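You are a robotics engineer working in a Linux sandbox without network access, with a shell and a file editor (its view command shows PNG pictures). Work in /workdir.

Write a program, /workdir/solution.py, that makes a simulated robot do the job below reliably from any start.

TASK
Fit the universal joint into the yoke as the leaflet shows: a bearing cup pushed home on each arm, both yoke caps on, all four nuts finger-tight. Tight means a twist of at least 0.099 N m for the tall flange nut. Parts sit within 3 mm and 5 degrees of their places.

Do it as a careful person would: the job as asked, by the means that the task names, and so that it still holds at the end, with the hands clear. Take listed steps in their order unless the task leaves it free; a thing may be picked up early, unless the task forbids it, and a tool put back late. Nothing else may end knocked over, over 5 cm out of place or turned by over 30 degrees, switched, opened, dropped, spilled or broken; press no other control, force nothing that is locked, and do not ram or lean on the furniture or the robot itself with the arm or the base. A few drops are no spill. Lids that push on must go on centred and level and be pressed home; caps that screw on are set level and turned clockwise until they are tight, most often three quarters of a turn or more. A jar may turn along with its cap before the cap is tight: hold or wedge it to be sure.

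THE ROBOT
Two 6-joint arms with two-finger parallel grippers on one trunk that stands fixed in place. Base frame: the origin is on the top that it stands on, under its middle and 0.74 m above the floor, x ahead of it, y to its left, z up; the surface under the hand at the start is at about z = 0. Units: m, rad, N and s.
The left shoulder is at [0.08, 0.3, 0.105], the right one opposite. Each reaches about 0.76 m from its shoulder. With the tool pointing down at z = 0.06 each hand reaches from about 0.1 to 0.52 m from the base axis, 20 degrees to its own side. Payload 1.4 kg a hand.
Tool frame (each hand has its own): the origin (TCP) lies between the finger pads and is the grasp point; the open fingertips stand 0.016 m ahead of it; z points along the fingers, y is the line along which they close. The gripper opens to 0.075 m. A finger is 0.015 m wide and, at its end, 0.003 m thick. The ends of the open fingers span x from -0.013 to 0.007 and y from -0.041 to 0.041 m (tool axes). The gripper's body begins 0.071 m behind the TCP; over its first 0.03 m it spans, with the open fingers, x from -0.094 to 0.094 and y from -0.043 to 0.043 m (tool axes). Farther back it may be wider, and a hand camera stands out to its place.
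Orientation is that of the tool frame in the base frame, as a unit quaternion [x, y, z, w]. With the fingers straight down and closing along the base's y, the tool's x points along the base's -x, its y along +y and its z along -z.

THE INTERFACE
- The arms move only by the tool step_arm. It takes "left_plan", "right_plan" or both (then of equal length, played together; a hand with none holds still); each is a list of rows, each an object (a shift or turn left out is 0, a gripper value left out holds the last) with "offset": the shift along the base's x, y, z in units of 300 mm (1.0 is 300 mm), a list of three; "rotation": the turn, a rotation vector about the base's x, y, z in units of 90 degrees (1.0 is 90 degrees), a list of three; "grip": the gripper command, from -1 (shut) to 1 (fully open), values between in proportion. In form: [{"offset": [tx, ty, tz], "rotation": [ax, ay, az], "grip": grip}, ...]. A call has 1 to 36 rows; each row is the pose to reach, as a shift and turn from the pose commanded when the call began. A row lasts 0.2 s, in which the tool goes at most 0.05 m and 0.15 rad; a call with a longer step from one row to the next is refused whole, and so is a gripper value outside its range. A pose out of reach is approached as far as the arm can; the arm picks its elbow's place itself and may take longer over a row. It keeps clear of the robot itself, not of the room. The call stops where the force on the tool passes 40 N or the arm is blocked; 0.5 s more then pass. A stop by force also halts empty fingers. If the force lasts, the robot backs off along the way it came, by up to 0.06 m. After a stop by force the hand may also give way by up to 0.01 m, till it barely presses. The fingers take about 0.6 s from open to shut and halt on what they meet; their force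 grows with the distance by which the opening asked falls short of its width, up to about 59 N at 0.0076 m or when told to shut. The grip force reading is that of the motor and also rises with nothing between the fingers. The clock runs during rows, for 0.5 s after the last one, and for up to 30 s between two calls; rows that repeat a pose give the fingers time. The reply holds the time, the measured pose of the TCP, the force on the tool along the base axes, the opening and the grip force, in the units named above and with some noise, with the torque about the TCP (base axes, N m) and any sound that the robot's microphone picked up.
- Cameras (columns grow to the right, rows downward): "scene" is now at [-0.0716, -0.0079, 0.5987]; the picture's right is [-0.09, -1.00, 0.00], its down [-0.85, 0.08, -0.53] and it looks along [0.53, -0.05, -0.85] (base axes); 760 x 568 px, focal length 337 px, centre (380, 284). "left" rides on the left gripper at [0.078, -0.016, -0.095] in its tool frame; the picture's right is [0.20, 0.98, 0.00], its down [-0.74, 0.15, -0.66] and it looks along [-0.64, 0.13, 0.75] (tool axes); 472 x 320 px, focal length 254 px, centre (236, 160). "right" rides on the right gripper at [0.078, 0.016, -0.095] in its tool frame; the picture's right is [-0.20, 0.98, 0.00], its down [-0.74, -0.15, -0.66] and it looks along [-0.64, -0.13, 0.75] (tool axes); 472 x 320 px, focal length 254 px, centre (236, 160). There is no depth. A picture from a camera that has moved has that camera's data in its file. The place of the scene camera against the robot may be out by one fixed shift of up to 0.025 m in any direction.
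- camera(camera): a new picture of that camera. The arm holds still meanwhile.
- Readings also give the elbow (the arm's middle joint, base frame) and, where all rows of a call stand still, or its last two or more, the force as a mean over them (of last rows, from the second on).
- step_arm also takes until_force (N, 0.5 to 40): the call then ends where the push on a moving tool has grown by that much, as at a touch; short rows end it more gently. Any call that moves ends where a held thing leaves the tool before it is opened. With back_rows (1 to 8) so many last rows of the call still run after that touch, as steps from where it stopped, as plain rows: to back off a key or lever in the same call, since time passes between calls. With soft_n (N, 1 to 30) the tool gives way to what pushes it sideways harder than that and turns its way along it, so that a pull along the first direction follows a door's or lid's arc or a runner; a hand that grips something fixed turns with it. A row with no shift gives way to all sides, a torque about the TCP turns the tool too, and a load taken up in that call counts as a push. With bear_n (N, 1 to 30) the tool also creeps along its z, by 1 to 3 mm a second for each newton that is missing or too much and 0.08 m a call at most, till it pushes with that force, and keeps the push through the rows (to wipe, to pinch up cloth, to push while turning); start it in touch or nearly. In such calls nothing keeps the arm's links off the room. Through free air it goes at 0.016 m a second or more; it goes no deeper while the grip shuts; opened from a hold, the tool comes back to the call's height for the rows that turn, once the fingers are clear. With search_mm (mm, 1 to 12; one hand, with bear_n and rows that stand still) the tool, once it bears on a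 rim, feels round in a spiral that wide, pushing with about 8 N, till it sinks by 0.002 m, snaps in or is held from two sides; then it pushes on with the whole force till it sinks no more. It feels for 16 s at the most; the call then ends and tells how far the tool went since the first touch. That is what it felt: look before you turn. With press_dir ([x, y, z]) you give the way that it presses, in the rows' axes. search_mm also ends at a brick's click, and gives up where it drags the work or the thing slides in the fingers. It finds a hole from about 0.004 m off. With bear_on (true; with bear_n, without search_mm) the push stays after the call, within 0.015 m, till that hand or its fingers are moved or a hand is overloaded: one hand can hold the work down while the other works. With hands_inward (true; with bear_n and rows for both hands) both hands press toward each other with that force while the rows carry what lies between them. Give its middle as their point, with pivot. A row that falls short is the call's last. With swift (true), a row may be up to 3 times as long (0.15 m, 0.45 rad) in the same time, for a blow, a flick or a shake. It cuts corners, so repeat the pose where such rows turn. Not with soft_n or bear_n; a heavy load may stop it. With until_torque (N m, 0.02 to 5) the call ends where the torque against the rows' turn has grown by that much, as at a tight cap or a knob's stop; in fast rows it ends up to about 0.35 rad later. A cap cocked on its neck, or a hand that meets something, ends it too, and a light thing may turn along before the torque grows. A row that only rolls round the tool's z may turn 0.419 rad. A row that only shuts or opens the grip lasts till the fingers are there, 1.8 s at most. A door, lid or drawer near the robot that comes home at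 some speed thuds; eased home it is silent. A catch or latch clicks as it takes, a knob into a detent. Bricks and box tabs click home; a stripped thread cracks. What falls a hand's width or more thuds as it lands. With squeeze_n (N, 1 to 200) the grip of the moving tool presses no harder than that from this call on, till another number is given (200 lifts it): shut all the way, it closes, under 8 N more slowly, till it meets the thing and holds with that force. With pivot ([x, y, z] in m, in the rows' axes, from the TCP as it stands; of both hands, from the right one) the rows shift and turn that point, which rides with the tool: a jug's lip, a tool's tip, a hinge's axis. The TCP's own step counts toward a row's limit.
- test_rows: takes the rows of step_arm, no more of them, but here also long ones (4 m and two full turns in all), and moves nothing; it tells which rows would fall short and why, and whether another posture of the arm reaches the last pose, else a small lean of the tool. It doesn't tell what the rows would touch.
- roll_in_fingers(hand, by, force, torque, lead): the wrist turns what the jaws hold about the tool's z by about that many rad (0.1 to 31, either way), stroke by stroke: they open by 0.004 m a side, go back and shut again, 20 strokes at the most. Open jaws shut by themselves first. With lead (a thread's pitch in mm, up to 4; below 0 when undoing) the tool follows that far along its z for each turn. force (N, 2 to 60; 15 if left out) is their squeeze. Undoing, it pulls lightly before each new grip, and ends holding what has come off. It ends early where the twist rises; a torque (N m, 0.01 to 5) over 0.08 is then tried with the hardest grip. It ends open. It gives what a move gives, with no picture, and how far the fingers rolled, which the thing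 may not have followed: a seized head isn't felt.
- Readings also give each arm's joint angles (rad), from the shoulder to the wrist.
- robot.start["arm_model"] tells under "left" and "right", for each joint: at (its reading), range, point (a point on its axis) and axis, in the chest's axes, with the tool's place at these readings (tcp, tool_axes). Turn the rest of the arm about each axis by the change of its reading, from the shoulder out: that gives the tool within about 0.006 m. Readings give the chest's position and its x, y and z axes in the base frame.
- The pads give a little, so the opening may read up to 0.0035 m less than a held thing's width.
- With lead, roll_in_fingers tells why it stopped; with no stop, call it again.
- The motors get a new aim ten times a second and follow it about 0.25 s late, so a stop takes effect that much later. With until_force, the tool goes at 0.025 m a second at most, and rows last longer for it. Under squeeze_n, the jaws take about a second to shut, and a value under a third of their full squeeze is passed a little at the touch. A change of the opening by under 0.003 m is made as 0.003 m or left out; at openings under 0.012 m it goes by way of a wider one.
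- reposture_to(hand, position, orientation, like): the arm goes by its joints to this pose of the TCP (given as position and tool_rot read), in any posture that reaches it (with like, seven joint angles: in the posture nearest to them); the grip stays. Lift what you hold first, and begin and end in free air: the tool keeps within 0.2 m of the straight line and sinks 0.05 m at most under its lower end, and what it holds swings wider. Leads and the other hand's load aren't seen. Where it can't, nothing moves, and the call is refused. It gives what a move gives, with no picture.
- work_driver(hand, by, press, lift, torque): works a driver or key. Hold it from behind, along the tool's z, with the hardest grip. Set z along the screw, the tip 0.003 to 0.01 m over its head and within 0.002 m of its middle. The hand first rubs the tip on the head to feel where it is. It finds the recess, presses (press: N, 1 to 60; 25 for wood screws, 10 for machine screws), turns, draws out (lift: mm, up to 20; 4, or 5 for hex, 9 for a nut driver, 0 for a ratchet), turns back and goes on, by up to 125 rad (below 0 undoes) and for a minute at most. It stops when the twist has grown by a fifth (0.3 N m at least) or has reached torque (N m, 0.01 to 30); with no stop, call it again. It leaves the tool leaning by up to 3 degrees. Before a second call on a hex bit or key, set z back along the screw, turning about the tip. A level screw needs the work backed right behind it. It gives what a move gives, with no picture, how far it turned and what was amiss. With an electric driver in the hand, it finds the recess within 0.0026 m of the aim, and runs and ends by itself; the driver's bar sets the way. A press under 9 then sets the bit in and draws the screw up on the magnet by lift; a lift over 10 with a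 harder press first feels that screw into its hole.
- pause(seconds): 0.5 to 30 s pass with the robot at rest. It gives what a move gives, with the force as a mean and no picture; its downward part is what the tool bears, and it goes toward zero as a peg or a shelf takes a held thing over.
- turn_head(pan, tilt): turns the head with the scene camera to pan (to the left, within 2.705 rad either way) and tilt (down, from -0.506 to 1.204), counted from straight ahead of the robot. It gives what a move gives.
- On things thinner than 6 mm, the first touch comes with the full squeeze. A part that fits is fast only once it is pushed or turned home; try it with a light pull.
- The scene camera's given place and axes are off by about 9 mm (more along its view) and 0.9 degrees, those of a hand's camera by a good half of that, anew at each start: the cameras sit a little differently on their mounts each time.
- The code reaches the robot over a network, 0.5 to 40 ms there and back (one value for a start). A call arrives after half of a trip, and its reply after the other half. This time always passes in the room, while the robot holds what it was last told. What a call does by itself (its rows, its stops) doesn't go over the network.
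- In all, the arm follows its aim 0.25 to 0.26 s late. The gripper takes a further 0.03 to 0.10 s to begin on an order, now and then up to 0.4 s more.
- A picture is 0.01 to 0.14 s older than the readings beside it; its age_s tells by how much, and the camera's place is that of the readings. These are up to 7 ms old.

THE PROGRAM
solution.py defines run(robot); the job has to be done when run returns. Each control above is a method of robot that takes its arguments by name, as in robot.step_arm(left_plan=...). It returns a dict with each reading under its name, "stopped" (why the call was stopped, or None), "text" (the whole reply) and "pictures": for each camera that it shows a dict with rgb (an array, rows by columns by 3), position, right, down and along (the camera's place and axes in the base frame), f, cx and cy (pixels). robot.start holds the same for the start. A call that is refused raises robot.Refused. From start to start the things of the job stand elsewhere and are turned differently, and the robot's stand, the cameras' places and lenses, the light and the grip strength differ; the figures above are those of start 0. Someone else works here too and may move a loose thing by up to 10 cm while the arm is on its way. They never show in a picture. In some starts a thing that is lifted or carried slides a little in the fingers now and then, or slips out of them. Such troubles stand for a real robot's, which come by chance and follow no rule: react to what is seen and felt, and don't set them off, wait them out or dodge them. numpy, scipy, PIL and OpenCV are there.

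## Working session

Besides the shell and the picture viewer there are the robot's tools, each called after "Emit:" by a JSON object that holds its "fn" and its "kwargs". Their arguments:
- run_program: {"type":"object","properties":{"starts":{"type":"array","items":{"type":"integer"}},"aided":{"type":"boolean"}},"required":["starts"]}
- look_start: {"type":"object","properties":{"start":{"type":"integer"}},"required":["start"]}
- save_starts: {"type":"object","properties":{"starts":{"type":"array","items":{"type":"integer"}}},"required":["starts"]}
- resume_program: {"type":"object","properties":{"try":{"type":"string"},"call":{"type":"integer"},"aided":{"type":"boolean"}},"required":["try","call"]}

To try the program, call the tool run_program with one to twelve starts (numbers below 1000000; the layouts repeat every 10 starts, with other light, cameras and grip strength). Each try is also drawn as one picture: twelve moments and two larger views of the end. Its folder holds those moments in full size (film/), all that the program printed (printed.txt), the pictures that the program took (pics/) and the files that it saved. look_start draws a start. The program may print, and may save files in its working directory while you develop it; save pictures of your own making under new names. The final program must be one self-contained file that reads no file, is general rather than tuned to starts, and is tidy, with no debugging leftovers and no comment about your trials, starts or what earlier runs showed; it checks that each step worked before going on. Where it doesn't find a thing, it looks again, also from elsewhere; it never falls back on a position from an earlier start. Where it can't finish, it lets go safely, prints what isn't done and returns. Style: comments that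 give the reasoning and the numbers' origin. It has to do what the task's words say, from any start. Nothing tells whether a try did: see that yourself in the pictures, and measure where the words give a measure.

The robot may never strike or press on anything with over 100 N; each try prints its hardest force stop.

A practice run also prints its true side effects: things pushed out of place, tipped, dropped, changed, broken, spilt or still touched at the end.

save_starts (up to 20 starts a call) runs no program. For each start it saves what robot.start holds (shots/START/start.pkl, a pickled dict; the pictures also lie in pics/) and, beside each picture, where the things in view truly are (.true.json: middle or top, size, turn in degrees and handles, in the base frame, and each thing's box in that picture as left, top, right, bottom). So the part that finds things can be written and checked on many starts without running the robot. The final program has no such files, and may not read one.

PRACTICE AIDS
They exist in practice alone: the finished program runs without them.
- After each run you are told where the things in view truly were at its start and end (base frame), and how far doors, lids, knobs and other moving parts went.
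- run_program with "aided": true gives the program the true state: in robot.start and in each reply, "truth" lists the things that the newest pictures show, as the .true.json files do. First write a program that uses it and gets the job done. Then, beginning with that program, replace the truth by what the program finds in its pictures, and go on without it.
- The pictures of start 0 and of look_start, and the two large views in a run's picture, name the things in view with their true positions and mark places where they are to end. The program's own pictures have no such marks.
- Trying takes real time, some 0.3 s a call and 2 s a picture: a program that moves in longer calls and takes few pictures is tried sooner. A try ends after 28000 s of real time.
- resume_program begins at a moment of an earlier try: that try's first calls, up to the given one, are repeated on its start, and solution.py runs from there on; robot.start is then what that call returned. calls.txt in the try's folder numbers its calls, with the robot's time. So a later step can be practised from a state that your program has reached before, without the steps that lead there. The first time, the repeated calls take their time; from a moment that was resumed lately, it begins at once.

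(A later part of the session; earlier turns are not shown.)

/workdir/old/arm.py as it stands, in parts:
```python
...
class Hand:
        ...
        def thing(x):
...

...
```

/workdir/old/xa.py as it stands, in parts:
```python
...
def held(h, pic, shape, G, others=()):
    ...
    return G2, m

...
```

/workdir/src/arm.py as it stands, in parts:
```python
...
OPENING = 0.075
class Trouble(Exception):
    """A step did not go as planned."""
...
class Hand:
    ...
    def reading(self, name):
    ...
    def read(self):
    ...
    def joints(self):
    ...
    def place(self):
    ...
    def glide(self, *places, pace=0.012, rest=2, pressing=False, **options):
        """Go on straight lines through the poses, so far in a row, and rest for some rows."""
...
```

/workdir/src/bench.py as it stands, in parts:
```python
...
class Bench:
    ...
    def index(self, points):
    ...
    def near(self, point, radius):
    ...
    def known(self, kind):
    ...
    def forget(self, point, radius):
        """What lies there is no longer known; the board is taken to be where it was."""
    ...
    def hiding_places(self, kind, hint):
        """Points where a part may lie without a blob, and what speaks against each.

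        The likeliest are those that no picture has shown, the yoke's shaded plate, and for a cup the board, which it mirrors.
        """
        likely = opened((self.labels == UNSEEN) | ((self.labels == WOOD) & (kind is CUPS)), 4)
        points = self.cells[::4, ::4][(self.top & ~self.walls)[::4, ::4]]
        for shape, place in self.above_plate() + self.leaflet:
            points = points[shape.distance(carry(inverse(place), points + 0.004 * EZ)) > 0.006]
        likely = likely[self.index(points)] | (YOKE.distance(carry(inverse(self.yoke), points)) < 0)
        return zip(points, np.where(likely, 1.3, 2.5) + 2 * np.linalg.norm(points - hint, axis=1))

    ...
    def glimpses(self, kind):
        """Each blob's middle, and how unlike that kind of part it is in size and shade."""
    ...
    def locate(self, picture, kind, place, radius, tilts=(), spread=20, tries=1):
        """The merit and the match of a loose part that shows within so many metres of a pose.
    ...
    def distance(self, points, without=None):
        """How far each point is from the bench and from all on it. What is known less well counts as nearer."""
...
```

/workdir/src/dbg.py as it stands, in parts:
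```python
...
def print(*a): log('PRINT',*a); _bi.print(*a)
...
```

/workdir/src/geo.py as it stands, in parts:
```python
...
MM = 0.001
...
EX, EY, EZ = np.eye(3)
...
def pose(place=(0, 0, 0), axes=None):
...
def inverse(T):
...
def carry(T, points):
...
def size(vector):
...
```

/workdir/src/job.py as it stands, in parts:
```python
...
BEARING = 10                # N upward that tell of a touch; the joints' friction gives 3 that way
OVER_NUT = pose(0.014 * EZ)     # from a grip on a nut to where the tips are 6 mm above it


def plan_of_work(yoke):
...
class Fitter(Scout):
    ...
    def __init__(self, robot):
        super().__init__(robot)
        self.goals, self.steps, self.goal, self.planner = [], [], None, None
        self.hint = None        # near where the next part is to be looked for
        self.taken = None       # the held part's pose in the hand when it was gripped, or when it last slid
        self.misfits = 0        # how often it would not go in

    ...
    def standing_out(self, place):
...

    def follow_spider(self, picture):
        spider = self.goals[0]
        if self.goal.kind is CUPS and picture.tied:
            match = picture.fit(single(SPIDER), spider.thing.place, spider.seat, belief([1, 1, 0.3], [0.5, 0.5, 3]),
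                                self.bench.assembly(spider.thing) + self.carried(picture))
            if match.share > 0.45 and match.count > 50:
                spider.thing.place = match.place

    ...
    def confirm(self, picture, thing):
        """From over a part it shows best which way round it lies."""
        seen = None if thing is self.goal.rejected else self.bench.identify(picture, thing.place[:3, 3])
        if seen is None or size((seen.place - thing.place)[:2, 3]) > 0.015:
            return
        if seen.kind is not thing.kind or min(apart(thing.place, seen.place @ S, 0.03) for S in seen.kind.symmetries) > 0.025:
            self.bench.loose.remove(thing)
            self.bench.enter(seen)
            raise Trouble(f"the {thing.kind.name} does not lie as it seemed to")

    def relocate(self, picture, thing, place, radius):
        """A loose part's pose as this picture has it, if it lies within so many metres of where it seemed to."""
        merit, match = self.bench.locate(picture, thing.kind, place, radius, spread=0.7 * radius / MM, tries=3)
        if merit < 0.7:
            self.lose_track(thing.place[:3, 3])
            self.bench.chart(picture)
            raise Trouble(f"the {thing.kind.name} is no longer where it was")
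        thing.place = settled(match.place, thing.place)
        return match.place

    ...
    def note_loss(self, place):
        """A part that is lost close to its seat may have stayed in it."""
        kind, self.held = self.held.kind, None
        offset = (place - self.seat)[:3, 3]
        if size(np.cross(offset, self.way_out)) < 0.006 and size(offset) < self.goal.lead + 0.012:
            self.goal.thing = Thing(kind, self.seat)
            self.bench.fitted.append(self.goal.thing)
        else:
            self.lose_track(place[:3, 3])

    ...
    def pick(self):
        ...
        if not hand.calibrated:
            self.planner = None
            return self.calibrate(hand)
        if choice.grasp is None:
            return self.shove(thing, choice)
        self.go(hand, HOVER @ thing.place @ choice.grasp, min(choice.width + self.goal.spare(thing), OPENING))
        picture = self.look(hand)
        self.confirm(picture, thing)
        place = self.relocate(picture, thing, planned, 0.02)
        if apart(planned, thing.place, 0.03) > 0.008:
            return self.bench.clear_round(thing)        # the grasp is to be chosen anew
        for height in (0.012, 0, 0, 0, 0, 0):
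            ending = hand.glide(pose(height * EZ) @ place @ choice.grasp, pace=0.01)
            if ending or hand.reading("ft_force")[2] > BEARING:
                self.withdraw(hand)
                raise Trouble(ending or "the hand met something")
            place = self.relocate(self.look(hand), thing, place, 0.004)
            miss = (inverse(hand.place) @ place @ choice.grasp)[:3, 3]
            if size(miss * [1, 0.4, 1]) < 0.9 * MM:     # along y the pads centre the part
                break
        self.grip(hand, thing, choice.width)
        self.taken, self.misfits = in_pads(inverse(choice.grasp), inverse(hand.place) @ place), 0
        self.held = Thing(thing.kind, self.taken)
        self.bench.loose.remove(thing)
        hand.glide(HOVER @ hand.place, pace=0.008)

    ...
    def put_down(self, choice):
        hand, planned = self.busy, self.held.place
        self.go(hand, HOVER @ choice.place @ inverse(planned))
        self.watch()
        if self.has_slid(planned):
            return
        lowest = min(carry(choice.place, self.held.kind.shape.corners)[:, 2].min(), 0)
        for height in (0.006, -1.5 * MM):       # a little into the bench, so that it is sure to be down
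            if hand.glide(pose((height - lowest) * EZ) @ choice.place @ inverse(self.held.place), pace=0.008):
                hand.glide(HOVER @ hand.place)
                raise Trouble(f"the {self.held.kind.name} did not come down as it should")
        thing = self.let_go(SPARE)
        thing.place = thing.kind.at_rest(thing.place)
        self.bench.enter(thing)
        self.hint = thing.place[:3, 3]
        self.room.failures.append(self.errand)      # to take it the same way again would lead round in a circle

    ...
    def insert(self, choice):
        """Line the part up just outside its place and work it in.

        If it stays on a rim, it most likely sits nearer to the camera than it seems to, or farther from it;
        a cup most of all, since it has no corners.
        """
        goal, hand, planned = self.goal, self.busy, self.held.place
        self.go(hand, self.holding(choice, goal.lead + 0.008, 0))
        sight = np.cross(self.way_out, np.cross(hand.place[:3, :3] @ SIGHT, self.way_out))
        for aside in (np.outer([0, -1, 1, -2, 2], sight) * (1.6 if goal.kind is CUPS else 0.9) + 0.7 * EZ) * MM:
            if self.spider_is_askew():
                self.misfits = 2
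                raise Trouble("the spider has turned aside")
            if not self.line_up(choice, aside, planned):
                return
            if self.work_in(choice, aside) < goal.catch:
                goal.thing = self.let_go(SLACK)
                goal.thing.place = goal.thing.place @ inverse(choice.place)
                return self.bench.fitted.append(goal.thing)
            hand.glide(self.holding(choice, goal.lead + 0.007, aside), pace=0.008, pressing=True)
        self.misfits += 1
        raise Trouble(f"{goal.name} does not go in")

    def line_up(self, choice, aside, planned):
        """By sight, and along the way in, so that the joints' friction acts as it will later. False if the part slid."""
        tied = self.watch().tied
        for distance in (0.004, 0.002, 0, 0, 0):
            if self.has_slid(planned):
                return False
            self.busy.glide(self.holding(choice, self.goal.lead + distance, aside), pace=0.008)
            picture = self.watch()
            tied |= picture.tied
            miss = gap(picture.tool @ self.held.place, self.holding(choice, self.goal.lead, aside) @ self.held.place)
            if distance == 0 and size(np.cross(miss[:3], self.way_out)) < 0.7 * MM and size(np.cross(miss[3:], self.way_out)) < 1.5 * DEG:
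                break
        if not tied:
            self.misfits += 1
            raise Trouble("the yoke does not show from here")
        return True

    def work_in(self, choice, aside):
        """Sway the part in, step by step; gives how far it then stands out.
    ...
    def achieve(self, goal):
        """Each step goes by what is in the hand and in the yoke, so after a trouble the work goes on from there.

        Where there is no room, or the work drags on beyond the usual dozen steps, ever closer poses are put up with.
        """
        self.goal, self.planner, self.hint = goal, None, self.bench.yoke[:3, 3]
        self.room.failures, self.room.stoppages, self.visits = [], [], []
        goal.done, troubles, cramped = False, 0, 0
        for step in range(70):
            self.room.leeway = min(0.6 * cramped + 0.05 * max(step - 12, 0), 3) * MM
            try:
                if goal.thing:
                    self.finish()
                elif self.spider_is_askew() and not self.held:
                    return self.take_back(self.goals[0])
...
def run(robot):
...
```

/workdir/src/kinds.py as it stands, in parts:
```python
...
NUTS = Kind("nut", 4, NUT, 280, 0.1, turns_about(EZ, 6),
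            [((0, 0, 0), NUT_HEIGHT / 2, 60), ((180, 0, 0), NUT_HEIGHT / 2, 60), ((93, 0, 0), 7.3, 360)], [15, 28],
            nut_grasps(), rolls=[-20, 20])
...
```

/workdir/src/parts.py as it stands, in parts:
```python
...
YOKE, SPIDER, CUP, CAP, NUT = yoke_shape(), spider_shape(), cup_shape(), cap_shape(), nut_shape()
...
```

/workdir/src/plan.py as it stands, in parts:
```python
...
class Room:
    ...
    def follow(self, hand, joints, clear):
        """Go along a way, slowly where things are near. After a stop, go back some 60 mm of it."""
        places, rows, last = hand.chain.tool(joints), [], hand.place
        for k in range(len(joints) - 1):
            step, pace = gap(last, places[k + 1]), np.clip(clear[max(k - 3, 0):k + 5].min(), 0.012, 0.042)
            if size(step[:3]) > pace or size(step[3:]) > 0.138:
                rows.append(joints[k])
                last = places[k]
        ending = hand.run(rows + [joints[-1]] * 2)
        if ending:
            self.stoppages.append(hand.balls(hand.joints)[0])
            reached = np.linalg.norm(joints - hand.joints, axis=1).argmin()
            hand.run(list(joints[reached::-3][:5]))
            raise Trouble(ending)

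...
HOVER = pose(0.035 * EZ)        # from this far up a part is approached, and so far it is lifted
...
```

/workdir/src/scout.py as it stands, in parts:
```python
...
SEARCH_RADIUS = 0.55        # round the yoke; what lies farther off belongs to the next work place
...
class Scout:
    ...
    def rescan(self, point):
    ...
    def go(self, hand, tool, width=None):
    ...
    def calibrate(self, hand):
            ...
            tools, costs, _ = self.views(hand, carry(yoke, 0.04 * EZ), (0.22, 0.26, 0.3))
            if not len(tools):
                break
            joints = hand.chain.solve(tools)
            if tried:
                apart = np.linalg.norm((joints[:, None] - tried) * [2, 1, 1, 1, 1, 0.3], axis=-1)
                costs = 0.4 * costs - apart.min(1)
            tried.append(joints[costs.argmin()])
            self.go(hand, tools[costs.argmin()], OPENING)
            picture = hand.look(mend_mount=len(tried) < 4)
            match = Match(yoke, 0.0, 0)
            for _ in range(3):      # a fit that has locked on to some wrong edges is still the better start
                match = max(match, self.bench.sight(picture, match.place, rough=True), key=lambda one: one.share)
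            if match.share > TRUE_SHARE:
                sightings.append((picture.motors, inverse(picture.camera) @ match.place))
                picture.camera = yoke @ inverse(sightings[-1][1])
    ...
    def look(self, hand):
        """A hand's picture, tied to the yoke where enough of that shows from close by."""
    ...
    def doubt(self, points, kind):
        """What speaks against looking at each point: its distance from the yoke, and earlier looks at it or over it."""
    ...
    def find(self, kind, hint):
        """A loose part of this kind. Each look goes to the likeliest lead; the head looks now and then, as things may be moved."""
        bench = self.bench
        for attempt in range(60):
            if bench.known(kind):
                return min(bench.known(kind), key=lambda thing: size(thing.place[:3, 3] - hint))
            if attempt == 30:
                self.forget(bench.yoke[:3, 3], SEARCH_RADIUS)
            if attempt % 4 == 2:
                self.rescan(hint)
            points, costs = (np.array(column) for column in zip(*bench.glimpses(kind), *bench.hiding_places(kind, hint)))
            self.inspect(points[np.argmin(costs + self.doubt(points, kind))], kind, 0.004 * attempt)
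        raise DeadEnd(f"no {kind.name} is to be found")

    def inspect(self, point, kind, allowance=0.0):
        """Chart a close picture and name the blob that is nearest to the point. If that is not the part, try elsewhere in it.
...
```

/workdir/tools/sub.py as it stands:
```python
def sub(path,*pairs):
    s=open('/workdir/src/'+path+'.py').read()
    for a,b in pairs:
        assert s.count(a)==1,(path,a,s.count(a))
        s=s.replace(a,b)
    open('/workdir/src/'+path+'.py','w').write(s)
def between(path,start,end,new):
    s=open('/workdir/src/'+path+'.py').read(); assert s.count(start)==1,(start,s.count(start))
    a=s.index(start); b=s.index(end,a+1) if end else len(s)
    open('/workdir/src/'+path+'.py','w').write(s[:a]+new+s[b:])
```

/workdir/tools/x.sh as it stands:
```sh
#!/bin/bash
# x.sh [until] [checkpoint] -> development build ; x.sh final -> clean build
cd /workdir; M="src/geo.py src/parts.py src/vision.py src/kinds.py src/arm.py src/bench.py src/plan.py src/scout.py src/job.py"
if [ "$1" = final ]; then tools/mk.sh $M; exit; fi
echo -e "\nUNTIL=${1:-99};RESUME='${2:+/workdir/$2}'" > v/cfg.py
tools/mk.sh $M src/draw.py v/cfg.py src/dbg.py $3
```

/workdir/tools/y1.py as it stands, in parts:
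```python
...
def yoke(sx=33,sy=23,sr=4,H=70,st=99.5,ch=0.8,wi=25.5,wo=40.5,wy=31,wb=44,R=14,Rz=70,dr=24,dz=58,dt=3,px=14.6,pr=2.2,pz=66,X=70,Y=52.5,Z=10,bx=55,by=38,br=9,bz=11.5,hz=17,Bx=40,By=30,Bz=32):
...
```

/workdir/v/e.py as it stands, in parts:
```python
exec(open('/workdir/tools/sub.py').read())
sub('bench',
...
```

```bash
cd /workdir && python3 tools/t112.py 50 52 | head -4 && python3 - <<'EOF'
exec(open('/workdir/tools/sub.py').read())
sub('scout',
('''        """A loose part of this kind. Each look goes to the likeliest lead; the head looks now and then, as things may be moved."""
        bench = self.bench
        for attempt in range(60):
            if bench.known(kind):
                return min(bench.known(kind), key=lambda thing: size(thing.place[:3, 3] - hint))
            if attempt == 30:
                self.forget(bench.yoke[:3, 3], SEARCH_RADIUS)
            if attempt % 4 == 2:
                self.rescan(hint)
            points, costs = (np.array(column) for column in zip(*bench.glimpses(kind), *bench.hiding_places(kind, hint)))
            self.inspect(points[np.argmin(costs + self.doubt(points, kind))], kind, 0.004 * attempt)
''','''        """A loose part of this kind; the hint, if any, is where one was last.

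        Each look goes to the likeliest lead. The head looks now and then, as things may be moved.
        """
        bench = self.bench
        middle, leads = (bench.yoke[:3, 3], []) if hint is None else (hint, [(hint, -1.0)])
        for attempt in range(90):
            if bench.known(kind):
                return min(bench.known(kind), key=lambda thing: size(thing.place[:3, 3] - middle))
            if attempt % 30 == 29:
                self.forget(bench.yoke[:3, 3], SEARCH_RADIUS)
            if attempt % 4 == 2:
                self.rescan(middle)
            points, costs = (np.array(column) for column in zip(*leads, *bench.glimpses(kind), *bench.hiding_places(kind, middle)))
            self.inspect(points[np.argmin(costs + self.doubt(points, kind))], kind, min(0.004 * attempt, 0.24))
'''),
('''            self.go(hand, tools[costs.argmin()], OPENING)
            picture = hand.look(mend_mount=len(tried) < 4)
''','''            try:
                self.go(hand, tools[costs.argmin()], OPENING)
            except Trouble as trouble:
                print(f"Sighting the yoke: {trouble}.")
                continue
            picture = hand.look(mend_mount=len(tried) < 4)
'''))
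sub('bench',
('''        The likeliest are those that no picture has shown, the yoke's shaded plate, and for a cup the board, which it mirrors.
''','''        The likeliest are those that no picture has shown, for a nut the yoke's shaded plate, and for a cup the board,
        which it mirrors.
'''),
('''        likely = likely[self.index(points)] | (YOKE.distance(carry(inverse(self.yoke), points)) < 0)
''','''        on_plate = YOKE.distance(carry(inverse(self.yoke), points)) < 0
        likely = np.where(on_plate, kind is NUTS, likely[self.index(points)])
'''))
sub('plan',
('''        """Go along a way, slowly where things are near. After a stop, go back some 60 mm of it."""
''','''        """Go along a way, slowly where things are near. After a stop, go back some 60 mm of it.

        The arm comes to rest within 15 mm of its aim. If it stays farther off, it hangs on something.
        """
'''),
('''        ending = hand.run(rows + [joints[-1]] * 2)
        if ending:
''','''        ending = hand.run(rows + [joints[-1]] * 2)
        if not ending and size((hand.place - places[-1])[:3, 3]) > 0.02:
            ending = "the arm is held back"
        if ending:
'''))
sub('job',
('''OVER_NUT = pose(0.014 * EZ)     # from a grip on a nut to where the tips are 6 mm above it
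''','''OVER_NUT = pose(0.014 * EZ)     # from a grip on a nut to where the tips are 6 mm above it
ON_LINE = 6.5 * MM          # how far beside its way in a part may seem to be: 3 mm tried aside, and as much unseen
'''),
('''        self.hint = None        # near where the next part is to be looked for
''','''        self.hint = None        # where the part in work was last, once it is out of sight
'''),
('''    def follow_spider(self, picture):
''','''    def on_line(self, place):
        return size(np.cross((place - self.seat)[:3, 3], self.way_out)) < ON_LINE

    def follow_spider(self, picture):
'''),
('''    def relocate(self, picture, thing, place, radius):
        """A loose part's pose as this picture has it, if it lies within so many metres of where it seemed to."""
        merit, match = self.bench.locate(picture, thing.kind, place, radius, spread=0.7 * radius / MM, tries=3)
        if merit < 0.7:
''','''    def relocate(self, picture, thing, place, radius, least_merit):
        """A loose part's pose as this picture has it, if it lies within so many metres of where it seemed to."""
        merit, match = self.bench.locate(picture, thing.kind, place, radius, spread=0.7 * radius / MM, tries=3)
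        if merit < least_merit:
'''),
('''        place = self.relocate(picture, thing, planned, 0.02)
''','''        place = self.relocate(picture, thing, planned, 0.02, 0.7)
'''),
('''            place = self.relocate(self.look(hand), thing, place, 0.004)
''','''            place = self.relocate(self.look(hand), thing, place, 0.004, 0.45)       # the fingers shade it now
'''),
('''        offset = (place - self.seat)[:3, 3]
        if size(np.cross(offset, self.way_out)) < 0.006 and size(offset) < self.goal.lead + 0.012:
''','''        if self.on_line(place) and abs(self.standing_out(place)) < self.goal.lead + 0.012:
'''),
('''            self.bench.loose.remove(thing)
            self.inspect(thing.place[:3, 3], thing.kind)        # from another side more of its surroundings may show
''','''            self.bench.loose.remove(thing)
            self.hint = thing.place[:3, 3]
            self.inspect(self.hint, thing.kind)     # from another side more of its surroundings may show
'''),
('''            if hand.glide(pose((height - lowest) * EZ) @ choice.place @ inverse(self.held.place), pace=0.008):
                hand.glide(HOVER @ hand.place)
                raise Trouble(f"the {self.held.kind.name} did not come down as it should")
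''','''            ending = hand.glide(pose((height - lowest) * EZ) @ choice.place @ inverse(self.held.place), pace=0.008)
            if ending or (height > 0 and hand.reading("ft_force")[2] > BEARING):
                hand.glide(HOVER @ hand.place)
                self.forget(choice.place[:3, 3], 0.03)
                raise Trouble(f"the {self.held.kind.name} met something on its way down")
'''),
('''            if self.work_in(choice, aside) < goal.catch:
''','''            if self.work_in(choice, aside) < goal.catch and self.on_line(hand.place @ self.held.place):
'''),
('''        if not tied:
            self.misfits += 1
            raise Trouble("the yoke does not show from here")
''','''        if not tied or not self.on_line(picture.tool @ self.held.place):
            self.misfits += 1
            raise Trouble("the part does not get into line" if tied else "the yoke does not show from here")
'''),
('''        self.goal, self.planner, self.hint = goal, None, self.bench.yoke[:3, 3]
''','''        self.goal, self.planner, self.hint = goal, None, None
'''))
EOF
grep -n "hint" src/*.py
```

```text
2518 [[1.9 0.6 3. ]
 [3.3 0.9 5.4]
 [5.6 1.3 7.8]
 [8.1 1.5 9.3]]
src/bench.py:176:    def hiding_places(self, kind, hint):
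src/bench.py:188:        return zip(points, np.where(likely, 1.3, 2.5) + 2 * np.linalg.norm(points - hint, axis=1))
src/job.py:47:        self.hint = None        # where the part in work was last, once it is out of sight
src/job.py:127:        self.hint = point * [1, 1, 0]
src/job.py:202:        thing = self.find(self.goal.kind, self.hint)
src/job.py:211:            self.hint = thing.place[:3, 3]
src/job.py:212:            self.inspect(self.hint, thing.kind)     # from another side more of its surroundings may show
src/job.py:302:        self.hint = thing.place[:3, 3]
src/job.py:493:        self.goal, self.planner, self.hint = goal, None, None
src/scout.py:172:    def find(self, kind, hint):
src/scout.py:173:        """A loose part of this kind; the hint, if any, is where one was last.
src/scout.py:178:        middle, leads = (bench.yoke[:3, 3], []) if hint is None else (hint, [(hint, -1.0)])
```

```bash
cd /workdir && python3 - <<'EOF'
exec(open('/workdir/tools/sub.py').read())
sub('job',
('''        if not tied or not self.on_line(picture.tool @ self.held.place):
            self.misfits += 1
            raise Trouble("the part does not get into line" if tied else "the yoke does not show from here")
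        return True
''','''        if tied and self.on_line(picture.tool @ self.held.place):
            return True
        self.misfits += 1
        if not tied:
            raise Trouble("the yoke does not show from here")
        self.busy.glide(HOVER @ self.busy.place)        # it may hang on a stud
        raise Trouble(f"the {self.held.kind.name} does not get into line")
'''))
EOF
tools/x.sh && python3 -c "
import ast;ast.parse(open('/workdir/solution.py').read())"
```

```text
(no output)
```

Emit:
{"fn": "run_program", "kwargs": {"starts": [134,135,136,137,138,139,140,141,143,152,161,162]}}

```text
start 134: the program ran to its end; ended at 2359 s after 1204 calls; force stops 0; side effects: none; picture: runs/053_start134/film.png
truly, at the start (base frame, m): new joint spider middle [0.175, 0.176, 0.012], turned -137.0 degrees; bearing cup middle [0.263, -0.201, 0.022], turned -90.0 degrees; bearing cup middle [0.263, -0.257, 0.022], turned -90.0 degrees; bearing cup middle [0.263, -0.313, 0.022], turned -90.0 degrees; bearing cup middle [0.262, -0.369, 0.022], turned -90.0 degrees; yoke cap middle [0.222, 0.08, 0.01], turned 173.0 degrees; yoke cap middle [0.413, 0.262, 0.01], turned -24.0 degrees; tall flange nut middle [0.142, -0.447, 0.007], turned -141.0 degrees; tall flange nut middle [0.365, -0.203, 0.007], turned 70.0 degrees; tall flange nut middle [0.389, -0.002, 0.007], turned 126.0 degrees; tall flange nut middle [0.161, -0.052, 0.007], turned 172.0 degrees; joint parts board middle [0.231, -0.285, 0.008], turned -90.0 degrees; universal joint leaflet middle [0.535, -0.06, 0.133], turned -90.0 degrees; scrap tray middle [0.275, -0.51, 0.015], turned -90.0 degrees; brown float middle [0.325, -0.64, 0.01], turned -90.0 degrees; new float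 middle [0.235, -0.64, 0.01], turned -90.0 degrees
truly, at the end (base frame, m): new joint spider middle [0.275, -0.046, 0.066], turned -90.0 degrees; bearing cup middle [0.275, -0.013, 0.066], turned -180.0 degrees; bearing cup middle [0.275, -0.079, 0.066], turned 0.0 degrees; bearing cup middle [0.308, -0.046, 0.066], turned 90.0 degrees; bearing cup middle [0.243, -0.046, 0.066], turned -90.0 degrees; yoke cap middle [0.275, -0.013, 0.076], turned 180.0 degrees; yoke cap middle [0.275, -0.078, 0.076], turned 0.0 degrees; tall flange nut middle [0.298, -0.012, 0.092], turned -138.0 degrees; tall flange nut middle [0.252, -0.078, 0.092], turned 42.0 degrees; tall flange nut middle [0.252, -0.012, 0.092], turned 61.0 degrees; tall flange nut middle [0.298, -0.078, 0.092], turned 164.0 degrees; joint parts board middle [0.231, -0.283, 0.008], turned -90.0 degrees; scrap tray middle [0.275, -0.51, 0.015], turned -90.0 degrees; brown float middle [0.325, -0.64, 0.01], turned -90.0 degrees; universal joint leaflet middle [0.535, -0.06, 0.133], turned -90.0 degrees; new float middle [0.235, -0.64, 0.01], turned -90.0 degrees
The joint is fitted and the nuts are tight.

start 135: the program ran to its end; ended at 1705 s after 989 calls; force stops 0; side effects: none; picture: runs/053_start135/film.png
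truly, at the start (base frame, m): new joint spider middle [0.314, 0.206, 0.012], turned -77.0 degrees; bearing cup middle [0.296, -0.2, 0.022], turned -83.0 degrees; bearing cup middle [0.302, -0.255, 0.022], turned -83.0 degrees; bearing cup middle [0.309, -0.311, 0.022], turned -83.0 degrees; bearing cup middle [0.315, -0.367, 0.022], turned -83.0 degrees; yoke cap middle [0.165, 0.318, 0.01], turned 175.0 degrees; yoke cap middle [0.436, -0.045, 0.01], turned -133.0 degrees; tall flange nut middle [0.262, -0.219, 0.015], turned -145.0 degrees; tall flange nut middle [0.16, -0.241, 0.007], turned 174.0 degrees; tall flange nut middle [0.175, -0.097, 0.007], turned 58.0 degrees; tall flange nut middle [0.372, -0.138, 0.007], turned 176.0 degrees; joint parts board middle [0.274, -0.287, 0.008], turned -83.0 degrees; scrap tray middle [0.275, -0.51, 0.015], turned -90.0 degrees; universal joint leaflet middle [0.614, 0.04, 0.133], turned -94.0 degrees; brown float middle [0.325, -0.64, 0.01], turned -90.0 degrees; new float middle [0.235, -0.64, 0.01], turned -90.0 degrees
truly, at the end (base frame, m): new joint spider middle [0.275, -0.045, 0.066], turned -180.0 degrees; bearing cup middle [0.275, -0.078, 0.066], turned 0.0 degrees; bearing cup middle [0.275, -0.013, 0.066], turned -180.0 degrees; bearing cup middle [0.308, -0.045, 0.066], turned 90.0 degrees; bearing cup middle [0.243, -0.045, 0.066], turned -90.0 degrees; yoke cap middle [0.275, -0.012, 0.076], turned 0.0 degrees; yoke cap middle [0.275, -0.078, 0.076], turned 180.0 degrees; tall flange nut middle [0.252, -0.012, 0.092], turned -135.0 degrees; tall flange nut middle [0.298, -0.012, 0.092], turned -35.0 degrees; tall flange nut middle [0.298, -0.078, 0.092], turned -16.0 degrees; tall flange nut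 middle [0.252, -0.078, 0.092], turned 161.0 degrees; joint parts board middle [0.274, -0.286, 0.008], turned -83.0 degrees; scrap tray middle [0.275, -0.51, 0.015], turned -90.0 degrees; brown float middle [0.325, -0.64, 0.01], turned -90.0 degrees; new float middle [0.235, -0.64, 0.01], turned -90.0 degrees; universal joint leaflet middle [0.614, 0.04, 0.133], turned -94.0 degrees
The joint is fitted and the nuts are tight.

start 136: the program ran to its end; ended at 1895 s after 1098 calls; force stops 0; side effects: none; picture: runs/053_start136/film.png
truly, at the start (base frame, m): new joint spider middle [0.347, -0.018, 0.012], turned 107.0 degrees; bearing cup middle [0.297, -0.362, 0.022], turned -88.0 degrees; bearing cup middle [0.299, -0.418, 0.022], turned -88.0 degrees; bearing cup middle [0.3, -0.474, 0.022], turned -88.0 degrees; bearing cup middle [0.302, -0.53, 0.022], turned -88.0 degrees; yoke cap middle [0.107, -0.103, 0.01], turned -131.0 degrees; yoke cap middle [0.072, 0.119, 0.01], turned -108.0 degrees; tall flange nut middle [-0.037, -0.474, 0.007], turned -43.0 degrees; tall flange nut middle [0.315, -0.289, 0.007], turned -118.0 degrees; tall flange nut middle [0.355, -0.232, 0.007], turned -160.0 degrees; tall flange nut middle [0.263, -0.353, 0.015], turned 134.0 degrees; scrap tray middle [0.225, -0.66, 0.015], turned -90.0 degrees; joint parts board middle [0.267, -0.447, 0.008], turned -88.0 degrees; new float middle [0.185, -0.79, 0.01], turned -90.0 degrees; brown float middle [0.275, -0.79, 0.01], turned -90.0 degrees
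truly, at the end (base frame, m): new joint spider middle [0.225, -0.193, 0.066], turned 90.0 degrees; bearing cup middle [0.225, -0.226, 0.066], turned 0.0 degrees; bearing cup middle [0.225, -0.161, 0.066], turned -180.0 degrees; bearing cup middle [0.192, -0.194, 0.066], turned -90.0 degrees; bearing cup middle [0.258, -0.193, 0.066], turned 90.0 degrees; yoke cap middle [0.225, -0.227, 0.076], turned -180.0 degrees; yoke cap middle [0.226, -0.162, 0.076], turned -179.0 degrees; tall flange nut middle [0.202, -0.228, 0.092], turned 43.0 degrees; tall flange nut middle [0.248, -0.162, 0.092], turned -138.0 degrees; tall flange nut middle [0.248, -0.228, 0.092], turned -151.0 degrees; tall flange nut middle [0.202, -0.162, 0.092], turned 164.0 degrees; scrap tray middle [0.225, -0.66, 0.015], turned -90.0 degrees; joint parts board middle [0.267, -0.447, 0.008], turned -88.0 degrees; new float middle [0.185, -0.79, 0.01], turned -90.0 degrees; brown float middle [0.275, -0.79, 0.01], turned -90.0 degrees; universal joint leaflet middle [0.563, -0.139, 0.133], turned -90.0 degrees
Working on the cup of the first free arm: the yoke does not show from here.
Working on the cup of the first free arm: the yoke does not show from here.
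Working on the cup of the first free arm: the place is out of reach.
The joint is fitted and the nuts are tight.

start 137: the program ran to its end; ended at 1604 s after 971 calls; force stops 0; side effects: none; picture: runs/053_start137/film.png
truly, at the start (base frame, m): new joint spider middle [0.194, 0.236, 0.012], turned -70.0 degrees; bearing cup middle [0.224, -0.232, 0.022], turned -95.0 degrees; bearing cup middle [0.219, -0.288, 0.022], turned -95.0 degrees; bearing cup middle [0.215, -0.344, 0.022], turned -95.0 degrees; yoke cap middle [0.34, 0.368, 0.01], turned 77.0 degrees; yoke cap middle [0.427, 0.235, 0.01], turned -127.0 degrees; tall flange nut middle [0.303, -0.163, 0.007], turned -79.0 degrees; tall flange nut middle [0.096, 0.001, 0.007], turned -111.0 degrees; tall flange nut middle [0.281, -0.237, 0.007], turned 125.0 degrees; tall flange nut middle [0.158, -0.233, 0.015], turned 87.0 degrees; universal joint leaflet middle [0.58, -0.128, 0.133], turned -99.0 degrees; joint parts board middle [0.185, -0.314, 0.008], turned -95.0 degrees; scrap tray middle [0.275, -0.51, 0.015], turned -90.0 degrees; brown float middle [0.325, -0.64, 0.01], turned -90.0 degrees; new float middle [0.235, -0.64, 0.01], turned -90.0 degrees
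truly, at the end (base frame, m): new joint spider middle [0.275, -0.045, 0.066], turned 180.0 degrees; bearing cup middle [0.308, -0.046, 0.066], turned 90.0 degrees; bearing cup middle [0.243, -0.045, 0.066], turned -90.0 degrees; yoke cap middle [0.275, -0.012, 0.076], turned 0.0 degrees; yoke cap middle [0.274, -0.077, 0.076], turned 180.0 degrees; tall flange nut middle [0.252, -0.078, 0.092], turned -77.0 degrees; tall flange nut middle [0.252, -0.012, 0.092], turned 92.0 degrees; tall flange nut middle [0.298, -0.012, 0.092], turned 88.0 degrees; tall flange nut middle [0.298, -0.078, 0.092], turned -151.0 degrees; scrap tray middle [0.275, -0.51, 0.015], turned -90.0 degrees; universal joint leaflet middle [0.58, -0.128, 0.133], turned -99.0 degrees; joint parts board middle [0.185, -0.313, 0.008], turned -95.0 degrees; brown float middle [0.325, -0.64, 0.01], turned -90.0 degrees; new float middle [0.235, -0.64, 0.01], turned -90.0 degrees
The joint is fitted and the nuts are tight.

start 138: the program ran to its end; ended at 1553 s after 941 calls; force stops 0; side effects: none; picture: runs/053_start138/film.png
truly, at the start (base frame, m): new joint spider middle [0.407, -0.025, 0.012], turned 99.0 degrees; bearing cup middle [0.316, -0.234, 0.022], turned -90.0 degrees; bearing cup middle [0.315, -0.29, 0.022], turned -90.0 degrees; bearing cup middle [0.315, -0.346, 0.022], turned -90.0 degrees; bearing cup middle [0.314, -0.402, 0.022], turned -90.0 degrees; yoke cap middle [0.418, 0.123, 0.01], turned -116.0 degrees; yoke cap middle [0.398, 0.244, 0.01], turned 141.0 degrees; tall flange nut middle [0.129, -0.229, 0.007], turned 18.0 degrees; tall flange nut middle [0.114, -0.043, 0.007], turned 134.0 degrees; tall flange nut middle [0.411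, -0.178, 0.007], turned 34.0 degrees; tall flange nut middle [0.183, -0.073, 0.007], turned -54.0 degrees; joint parts board middle [0.283, -0.319, 0.008], turned -90.0 degrees; scrap tray middle [0.275, -0.51, 0.015], turned -90.0 degrees; universal joint leaflet middle [0.618, -0.109, 0.133], turned -97.0 degrees; brown float middle [0.325, -0.64, 0.01], turned -90.0 degrees; new float middle [0.235, -0.64, 0.01], turned -90.0 degrees
truly, at the end (base frame, m): new joint spider middle [0.275, -0.046, 0.066], turned 180.0 degrees; bearing cup middle [0.243, -0.046, 0.066], turned -90.0 degrees; bearing cup middle [0.275, -0.013, 0.066], turned -180.0 degrees; bearing cup middle [0.275, -0.079, 0.066], turned 0.0 degrees; bearing cup middle [0.308, -0.046, 0.066], turned 90.0 degrees; yoke cap middle [0.275, -0.078, 0.076], turned -179.0 degrees; yoke cap middle [0.275, -0.012, 0.076], turned -180.0 degrees; tall flange nut middle [0.298, -0.012, 0.092], turned 162.0 degrees; tall flange nut middle [0.252, -0.012, 0.092], turned 43.0 degrees; tall flange nut middle [0.252, -0.078, 0.092], turned 42.0 degrees; tall flange nut middle [0.298, -0.078, 0.092], turned -159.0 degrees; joint parts board middle [0.283, -0.318, 0.008], turned -90.0 degrees; scrap tray middle [0.275, -0.51, 0.015], turned -90.0 degrees; brown float middle [0.325, -0.64, 0.01], turned -90.0 degrees; universal joint leaflet middle [0.618, -0.109, 0.133], turned -97.0 degrees; new float middle [0.235, -0.64, 0.01], turned -90.0 degrees
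The joint is fitted and the nuts are tight.

start 139: the program ran to its end; ended at 1711 s after 1026 calls; force stops 0; side effects: none; picture: runs/053_start139/film.png
truly, at the start (base frame, m): new joint spider middle [0.357, -0.038, 0.012], turned 80.0 degrees; bearing cup middle [0.305, -0.289, 0.022], turned -86.0 degrees; bearing cup middle [0.309, -0.345, 0.022], turned -86.0 degrees; bearing cup middle [0.314, -0.401, 0.022], turned -86.0 degrees; bearing cup middle [0.318, -0.457, 0.022], turned -86.0 degrees; yoke cap middle [0.409, 0.051, 0.01], turned 40.0 degrees; yoke cap middle [0.182, 0.176, 0.01], turned 135.0 degrees; tall flange nut middle [0.199, -0.201, 0.007], turned -51.0 degrees; tall flange nut middle [0.132, -0.164, 0.007], turned 67.0 degrees; tall flange nut middle [0.352, -0.221, 0.007], turned -88.0 degrees; joint parts board middle [0.28, -0.376, 0.008], turned -86.0 degrees; universal joint leaflet middle [0.589, -0.161, 0.133], turned -83.0 degrees; scrap tray middle [0.275, -0.61, 0.015], turned -90.0 degrees
truly, at the end (base frame, m): new joint spider middle [0.276, -0.144, 0.066], turned 90.0 degrees; bearing cup middle [0.275, -0.178, 0.066], turned 0.0 degrees; bearing cup middle [0.308, -0.144, 0.066], turned 87.0 degrees; bearing cup middle [0.243, -0.145, 0.066], turned -90.0 degrees; yoke cap middle [0.275, -0.178, 0.076], turned 0.0 degrees; yoke cap middle [0.275, -0.111, 0.076], turned 0.0 degrees; tall flange nut middle [0.252, -0.112, 0.092], turned -151.0 degrees; tall flange nut middle [0.298, -0.112, 0.092], turned -92.0 degrees; tall flange nut middle [0.298, -0.178, 0.092], turned -16.0 degrees; tall flange nut middle [0.252, -0.178, 0.092], turned -79.0 degrees; joint parts board middle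 [0.28, -0.375, 0.008], turned -86.0 degrees; scrap tray middle [0.275, -0.61, 0.015], turned -90.0 degrees; universal joint leaflet middle [0.589, -0.161, 0.133], turned -83.0 degrees; brown float middle [0.325, -0.74, 0.01], turned -90.0 degrees; new float middle [0.235, -0.74, 0.01], turned -90.0 degrees
Working on the cup of the first free arm: stopped in row 36 (right hand): the held thing left the tool; the commanded pose is now the measured one.
Working on the cup of the first free arm: the cup has slipped out of the fingers.
Working on the second cap: the cap is no longer where it was.
Working on the first nut: there is no way to take the nut.
The joint is fitted and the nuts are tight.

start 140: the program ran to its end; ended at 1779 s after 1009 calls; force stops 0; side effects: none; picture: runs/053_start140/film.png
truly, at the start (base frame, m): new joint spider middle [0.285, 0.007, 0.012], turned 167.0 degrees; bearing cup middle [0.314, -0.264, 0.022], turned -36.0 degrees; bearing cup middle [0.36, -0.296, 0.022], turned -36.0 degrees; bearing cup middle [0.405, -0.329, 0.022], turned -36.0 degrees; bearing cup middle [0.45, -0.362, 0.022], turned -36.0 degrees; yoke cap middle [0.217, 0.09, 0.01], turned -96.0 degrees; yoke cap middle [0.175, 0.16, 0.01], turned 166.0 degrees; tall flange nut middle [0.385, -0.044, 0.007], turned 90.0 degrees; tall flange nut middle [0.409, -0.232, 0.007], turned 94.0 degrees; tall flange nut middle [0.159, -0.143, 0.007], turned 134.0 degrees; tall flange nut middle [0.328, -0.377, 0.015], turned 149.0 degrees; joint parts board middle [0.364, -0.339, 0.008], turned -36.0 degrees; scrap tray middle [0.555, -0.449, 0.015], turned -45.0 degrees; universal joint leaflet middle [0.463, 0.071, 0.133], turned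 -46.0 degrees; new float middle [0.619, -0.569, 0.01], turned -45.0 degrees; brown float middle [0.682, -0.506, 0.01], turned -45.0 degrees
truly, at the end (base frame, m): new joint spider middle [0.227, -0.12, 0.066], turned 45.0 degrees; bearing cup middle [0.25, -0.143, 0.066], turned 45.0 degrees; bearing cup middle [0.203, -0.097, 0.066], turned -135.0 degrees; bearing cup middle [0.25, -0.097, 0.066], turned 135.0 degrees; bearing cup middle [0.204, -0.143, 0.066], turned -45.0 degrees; yoke cap middle [0.25, -0.143, 0.076], turned -135.0 degrees; yoke cap middle [0.203, -0.097, 0.076], turned 44.0 degrees; tall flange nut middle [0.187, -0.113, 0.092], turned 88.0 degrees; tall flange nut middle [0.233, -0.16, 0.092], turned 87.0 degrees; tall flange nut middle [0.266, -0.127, 0.092], turned 17.0 degrees; tall flange nut middle [0.219, -0.081, 0.092], turned 147.0 degrees; joint parts board middle [0.363, -0.339, 0.008], turned -36.0 degrees; scrap tray middle [0.555, -0.449, 0.015], turned -45.0 degrees; new float middle [0.619, -0.569, 0.01], turned -45.0 degrees; brown float middle [0.682, -0.506, 0.01], turned -45.0 degrees; universal joint leaflet middle [0.463, 0.071, 0.133], turned -46.0 degrees
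Working on the spider: the spider is no longer where it was.
Working on the cup of the first free arm: the arm is held back.
The joint is fitted and the nuts are tight.

start 141: the program ran to its end; ended at 1709 s after 1015 calls; force stops 0; side effects: none; picture: runs/053_start141/film.png
truly, at the start (base frame, m): new joint spider middle [0.214, 0.04, 0.012], turned 157.0 degrees; bearing cup middle [0.359, -0.176, 0.022], turned -50.0 degrees; bearing cup middle [0.395, -0.219, 0.022], turned -50.0 degrees; bearing cup middle [0.431, -0.262, 0.022], turned -50.0 degrees; bearing cup middle [0.467, -0.305, 0.022], turned -50.0 degrees; yoke cap middle [0.116, 0.001, 0.01], turned -12.0 degrees; yoke cap middle [0.106, -0.17, 0.01], turned -39.0 degrees; tall flange nut middle [0.183, -0.212, 0.007], turned 79.0 degrees; tall flange nut middle [0.305, -0.409, 0.007], turned -99.0 degrees; tall flange nut middle [0.592, -0.27, 0.007], turned -17.0 degrees; joint parts board middle [0.388, -0.261, 0.008], turned -50.0 degrees; scrap tray middle [0.555, -0.449, 0.015], turned -45.0 degrees; universal joint leaflet middle [0.493, 0.064, 0.133], turned -58.0 degrees; new float middle [0.619, -0.569, 0.01], turned -45.0 degrees; brown float middle [0.682, -0.506, 0.01], turned -45.0 degrees
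truly, at the end (base frame, m): new joint spider middle [0.227, -0.12, 0.066], turned 45.0 degrees; bearing cup middle [0.204, -0.097, 0.066], turned -135.0 degrees; bearing cup middle [0.25, -0.097, 0.066], turned 135.0 degrees; bearing cup middle [0.204, -0.143, 0.066], turned -45.0 degrees; bearing cup middle [0.25, -0.144, 0.066], turned 45.0 degrees; yoke cap middle [0.204, -0.097, 0.076], turned 45.0 degrees; yoke cap middle [0.25, -0.143, 0.076], turned -134.0 degrees; tall flange nut middle [0.266, -0.127, 0.092], turned 89.0 degrees; tall flange nut middle [0.187, -0.113, 0.092], turned -34.0 degrees; tall flange nut middle [0.233, -0.16, 0.092], turned -34.0 degrees; tall flange nut middle [0.219, -0.081, 0.092], turned -41.0 degrees; scrap tray middle [0.555, -0.449, 0.015], turned -45.0 degrees; joint parts board middle [0.387, -0.259, 0.008], turned -50.0 degrees; universal joint leaflet middle [0.493, 0.064, 0.133], turned -58.0 degrees; new float middle [0.619, -0.569, 0.01], turned -45.0 degrees; brown float middle [0.682, -0.506, 0.01], turned -45.0 degrees
The joint is fitted and the nuts are tight.

start 143: the program ran to its end; ended at 1975 s after 1055 calls; force stops 0; side effects: none; picture: runs/053_start143/film.png
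truly, at the start (base frame, m): new joint spider middle [0.191, -0.35, 0.012], turned 131.0 degrees; bearing cup middle [0.369, -0.311, 0.022], turned -46.0 degrees; bearing cup middle [0.408, -0.351, 0.022], turned -46.0 degrees; bearing cup middle [0.447, -0.391, 0.022], turned -46.0 degrees; bearing cup middle [0.486, -0.431, 0.022], turned -46.0 degrees; yoke cap middle [0.312, -0.079, 0.01], turned -154.0 degrees; yoke cap middle [0.034, 0.156, 0.01], turned -102.0 degrees; tall flange nut middle [0.308, -0.444, 0.007], turned -7.0 degrees; tall flange nut middle [0.216, -0.048, 0.007], turned -128.0 degrees; tall flange nut middle [0.397, -0.172, 0.007], turned 83.0 degrees; tall flange nut middle [0.546, -0.309, 0.007], turned -164.0 degrees; joint parts board middle [0.405, -0.394, 0.008], turned -46.0 degrees; scrap tray middle [0.555, -0.52, 0.015], turned -45.0 degrees; universal joint leaflet middle [0.484, 0.036, 0.133], turned -39.0 degrees; brown float middle [0.682, -0.576, 0.01], turned -45.0 degrees; new float middle [0.619, -0.64, 0.01], turned -45.0 degrees
truly, at the end (base frame, m): new joint spider middle [0.227, -0.191, 0.066], turned -135.0 degrees; bearing cup middle [0.25, -0.168, 0.066], turned 135.0 degrees; bearing cup middle [0.25, -0.215, 0.066], turned 45.0 degrees; bearing cup middle [0.204, -0.168, 0.066], turned -135.0 degrees; bearing cup middle [0.204, -0.214, 0.066], turned -45.0 degrees; yoke cap middle [0.25, -0.214, 0.076], turned -135.0 degrees; yoke cap middle [0.203, -0.168, 0.076], turned 46.0 degrees; tall flange nut middle [0.233, -0.231, 0.092], turned 26.0 degrees; tall flange nut middle [0.266, -0.198, 0.092], turned 146.0 degrees; tall flange nut middle [0.187, -0.184, 0.092], turned 90.0 degrees; tall flange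 nut middle [0.219, -0.151, 0.092], turned -153.0 degrees; joint parts board middle [0.404, -0.393, 0.008], turned -46.0 degrees; scrap tray middle [0.555, -0.52, 0.015], turned -45.0 degrees; new float middle [0.619, -0.64, 0.01], turned -45.0 degrees; brown float middle [0.682, -0.576, 0.01], turned -45.0 degrees; universal joint leaflet middle [0.484, 0.036, 0.133], turned -39.0 degrees
Working on the cup of the second free arm: there is no way to take the cup.
Working on the cup of the second free arm: stopped in row 5 (right hand): the held thing left the tool; the commanded pose is now the measured one.
Working on the cup of the second free arm: the cup has slipped out of the fingers.
Working on the second cap: there is no clear way.
Working on the second cap: there is no clear way.
Working on the second cap: there is no clear way.
Working on the second cap: there is no clear way.
Working on the second cap: there is no clear way.
Working on the second cap: there is no clear way.
Working on the second cap: there is no clear way.
Working on the second cap: there is no clear way.
Working on the second cap: there is no clear way.
Working on the second cap: there is no clear way.
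Working on the second cap: there is no clear way.
Working on the second cap: there is no clear way.
The joint is fitted and the nuts are tight.

start 152: the program ran to its end; ended at 1754 s after 997 calls; force stops 0; side effects: none; picture: runs/053_start152/film.png
truly, at the start (base frame, m): new joint spider middle [0.154, 0.006, 0.012], turned -22.0 degrees; bearing cup middle [0.225, -0.27, 0.022], turned -94.0 degrees; bearing cup middle [0.221, -0.326, 0.022], turned -94.0 degrees; yoke cap middle [0.359, 0.048, 0.01], turned 4.0 degrees; yoke cap middle [0.148, 0.163, 0.01], turned -8.0 degrees; tall flange nut middle [0.327, -0.086, 0.017], turned 103.0 degrees; tall flange nut middle [0.28, -0.38, 0.007], turned 33.0 degrees; tall flange nut middle [0.363, -0.105, 0.007], turned -75.0 degrees; tall flange nut middle [0.259, -0.197, 0.007], turned -156.0 degrees; joint parts board middle [0.187, -0.352, 0.008], turned -94.0 degrees; universal joint leaflet middle [0.571, -0.068, 0.133], turned -98.0 degrees; scrap tray middle [0.275, -0.56, 0.015], turned -90.0 degrees; brown float middle [0.325, -0.69, 0.01], turned -90.0 degrees; new float middle [0.235, -0.69, 0.01], turned -90.0 degrees
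truly, at the end (base frame, m): new joint spider middle [0.276, -0.096, 0.066], turned 0.0 degrees; bearing cup middle [0.275, -0.128, 0.066], turned 0.0 degrees; bearing cup middle [0.308, -0.095, 0.066], turned 90.0 degrees; bearing cup middle [0.243, -0.096, 0.066], turned -90.0 degrees; yoke cap middle [0.275, -0.128, 0.076], turned 0.0 degrees; yoke cap middle [0.275, -0.063, 0.076], turned 180.0 degrees; tall flange nut middle [0.252, -0.128, 0.092], turned -20.0 degrees; tall flange nut middle [0.252, -0.062, 0.092], turned 43.0 degrees; tall flange nut middle [0.298, -0.128, 0.092], turned -16.0 degrees; tall flange nut middle [0.298, -0.062, 0.092], turned -138.0 degrees; scrap tray middle [0.275, -0.56, 0.015], turned -90.0 degrees; joint parts board middle [0.187, -0.351, 0.008], turned -94.0 degrees; brown float middle [0.325, -0.69, 0.01], turned -90.0 degrees; new float middle [0.235, -0.69, 0.01], turned -90.0 degrees; universal joint leaflet middle [0.571, -0.068, 0.133], turned -98.0 degrees
Working on the first nut: the nut is no longer where it was.
Working on the first nut: the hand met something.
Working on the third nut: the nut does not lie as it seemed to.
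The joint is fitted and the nuts are tight.

start 161: the program ran to its end; ended at 2550 s after 1270 calls; force stops 0; side effects: none; picture: runs/053_start161/film.png
truly, at the start (base frame, m): new joint spider middle [0.214, 0.04, 0.012], turned 157.0 degrees; bearing cup middle [0.359, -0.176, 0.022], turned -50.0 degrees; bearing cup middle [0.395, -0.219, 0.022], turned -50.0 degrees; bearing cup middle [0.431, -0.262, 0.022], turned -50.0 degrees; bearing cup middle [0.467, -0.305, 0.022], turned -50.0 degrees; yoke cap middle [0.116, 0.001, 0.01], turned -12.0 degrees; yoke cap middle [0.106, -0.17, 0.01], turned -39.0 degrees; tall flange nut middle [0.183, -0.212, 0.007], turned 79.0 degrees; tall flange nut middle [0.305, -0.409, 0.007], turned -99.0 degrees; tall flange nut middle [0.592, -0.27, 0.007], turned -17.0 degrees; joint parts board middle [0.388, -0.261, 0.008], turned -50.0 degrees; scrap tray middle [0.555, -0.449, 0.015], turned -45.0 degrees; universal joint leaflet middle [0.493, 0.064, 0.133], turned -58.0 degrees; new float middle [0.619, -0.569, 0.01], turned -45.0 degrees; brown float middle [0.682, -0.506, 0.01], turned -45.0 degrees
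truly, at the end (base frame, m): new joint spider middle [0.226, -0.119, 0.066], turned 134.0 degrees; bearing cup middle [0.203, -0.096, 0.066], turned -135.0 degrees; bearing cup middle [0.202, -0.142, 0.066], turned -46.0 degrees; bearing cup middle [0.249, -0.097, 0.066], turned -46.0 degrees; bearing cup middle [0.25, -0.144, 0.066], turned 45.0 degrees; yoke cap middle [0.203, -0.097, 0.076], turned 44.0 degrees; yoke cap middle [0.25, -0.144, 0.076], turned -135.0 degrees; tall flange nut middle [0.266, -0.127, 0.092], turned 73.0 degrees; tall flange nut middle [0.187, -0.113, 0.092], turned -32.0 degrees; tall flange nut middle [0.233, -0.16, 0.092], turned -34.0 degrees; tall flange nut middle [0.211, -0.09, 0.092], turned 128.0 degrees; joint parts board middle [0.389, -0.262, 0.008], turned -50.0 degrees; scrap tray middle [0.555, -0.449, 0.015], turned -45.0 degrees; new float middle [0.619, -0.569, 0.01], turned -45.0 degrees; universal joint leaflet middle [0.493, 0.064, 0.133], turned -58.0 degrees; brown float middle [0.682, -0.506, 0.01], turned -45.0 degrees
Working on the cup of the first free arm: the cup is no longer where it was.
Working on the fourth nut: the fourth nut is not in its place.
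Looking for a nut: there is no clear way.
Stopped: no nut is to be found.
Not done: the fourth nut.

start 162: the program ran to its end; ended at 1579 s after 936 calls; force stops 0; side effects: none; picture: runs/053_start162/film.png
truly, at the start (base frame, m): new joint spider middle [0.154, 0.006, 0.012], turned -22.0 degrees; bearing cup middle [0.225, -0.27, 0.022], turned -94.0 degrees; bearing cup middle [0.221, -0.326, 0.022], turned -94.0 degrees; bearing cup middle [0.217, -0.382, 0.022], turned -94.0 degrees; yoke cap middle [0.359, 0.048, 0.01], turned 4.0 degrees; yoke cap middle [0.148, 0.163, 0.01], turned -8.0 degrees; tall flange nut middle [0.327, -0.086, 0.017], turned 103.0 degrees; tall flange nut middle [0.28, -0.38, 0.007], turned 33.0 degrees; tall flange nut middle [0.363, -0.105, 0.007], turned -75.0 degrees; tall flange nut middle [0.259, -0.197, 0.007], turned -156.0 degrees; joint parts board middle [0.187, -0.352, 0.008], turned -94.0 degrees; universal joint leaflet middle [0.571, -0.068, 0.133], turned -98.0 degrees; scrap tray middle [0.275, -0.56, 0.015], turned -90.0 degrees; brown float middle [0.325, -0.69, 0.01], turned -90.0 degrees; new float middle [0.235, -0.69, 0.01], turned -90.0 degrees
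truly, at the end (base frame, m): new joint spider middle [0.275, -0.096, 0.066], turned 0.0 degrees; bearing cup middle [0.275, -0.129, 0.066], turned 0.0 degrees; bearing cup middle [0.275, -0.063, 0.066], turned 180.0 degrees; bearing cup middle [0.243, -0.096, 0.066], turned -90.0 degrees; bearing cup middle [0.308, -0.096, 0.066], turned 90.0 degrees; yoke cap middle [0.275, -0.128, 0.076], turned 0.0 degrees; yoke cap middle [0.275, -0.062, 0.076], turned 180.0 degrees; tall flange nut middle [0.298, -0.128, 0.092], turned 103.0 degrees; tall flange nut middle [0.298, -0.062, 0.092], turned 42.0 degrees; tall flange nut middle [0.252, -0.062, 0.092], turned -136.0 degrees; tall flange nut middle [0.252, -0.128, 0.092], turned -137.0 degrees; scrap tray middle [0.275, -0.56, 0.015], turned -90.0 degrees; joint parts board middle [0.187, -0.351, 0.008], turned -94.0 degrees; brown float middle [0.325, -0.69, 0.01], turned -90.0 degrees; new float middle [0.235, -0.69, 0.01], turned -90.0 degrees; universal joint leaflet middle [0.571, -0.068, 0.133], turned -98.0 degrees
The joint is fitted and the nuts are tight.
```

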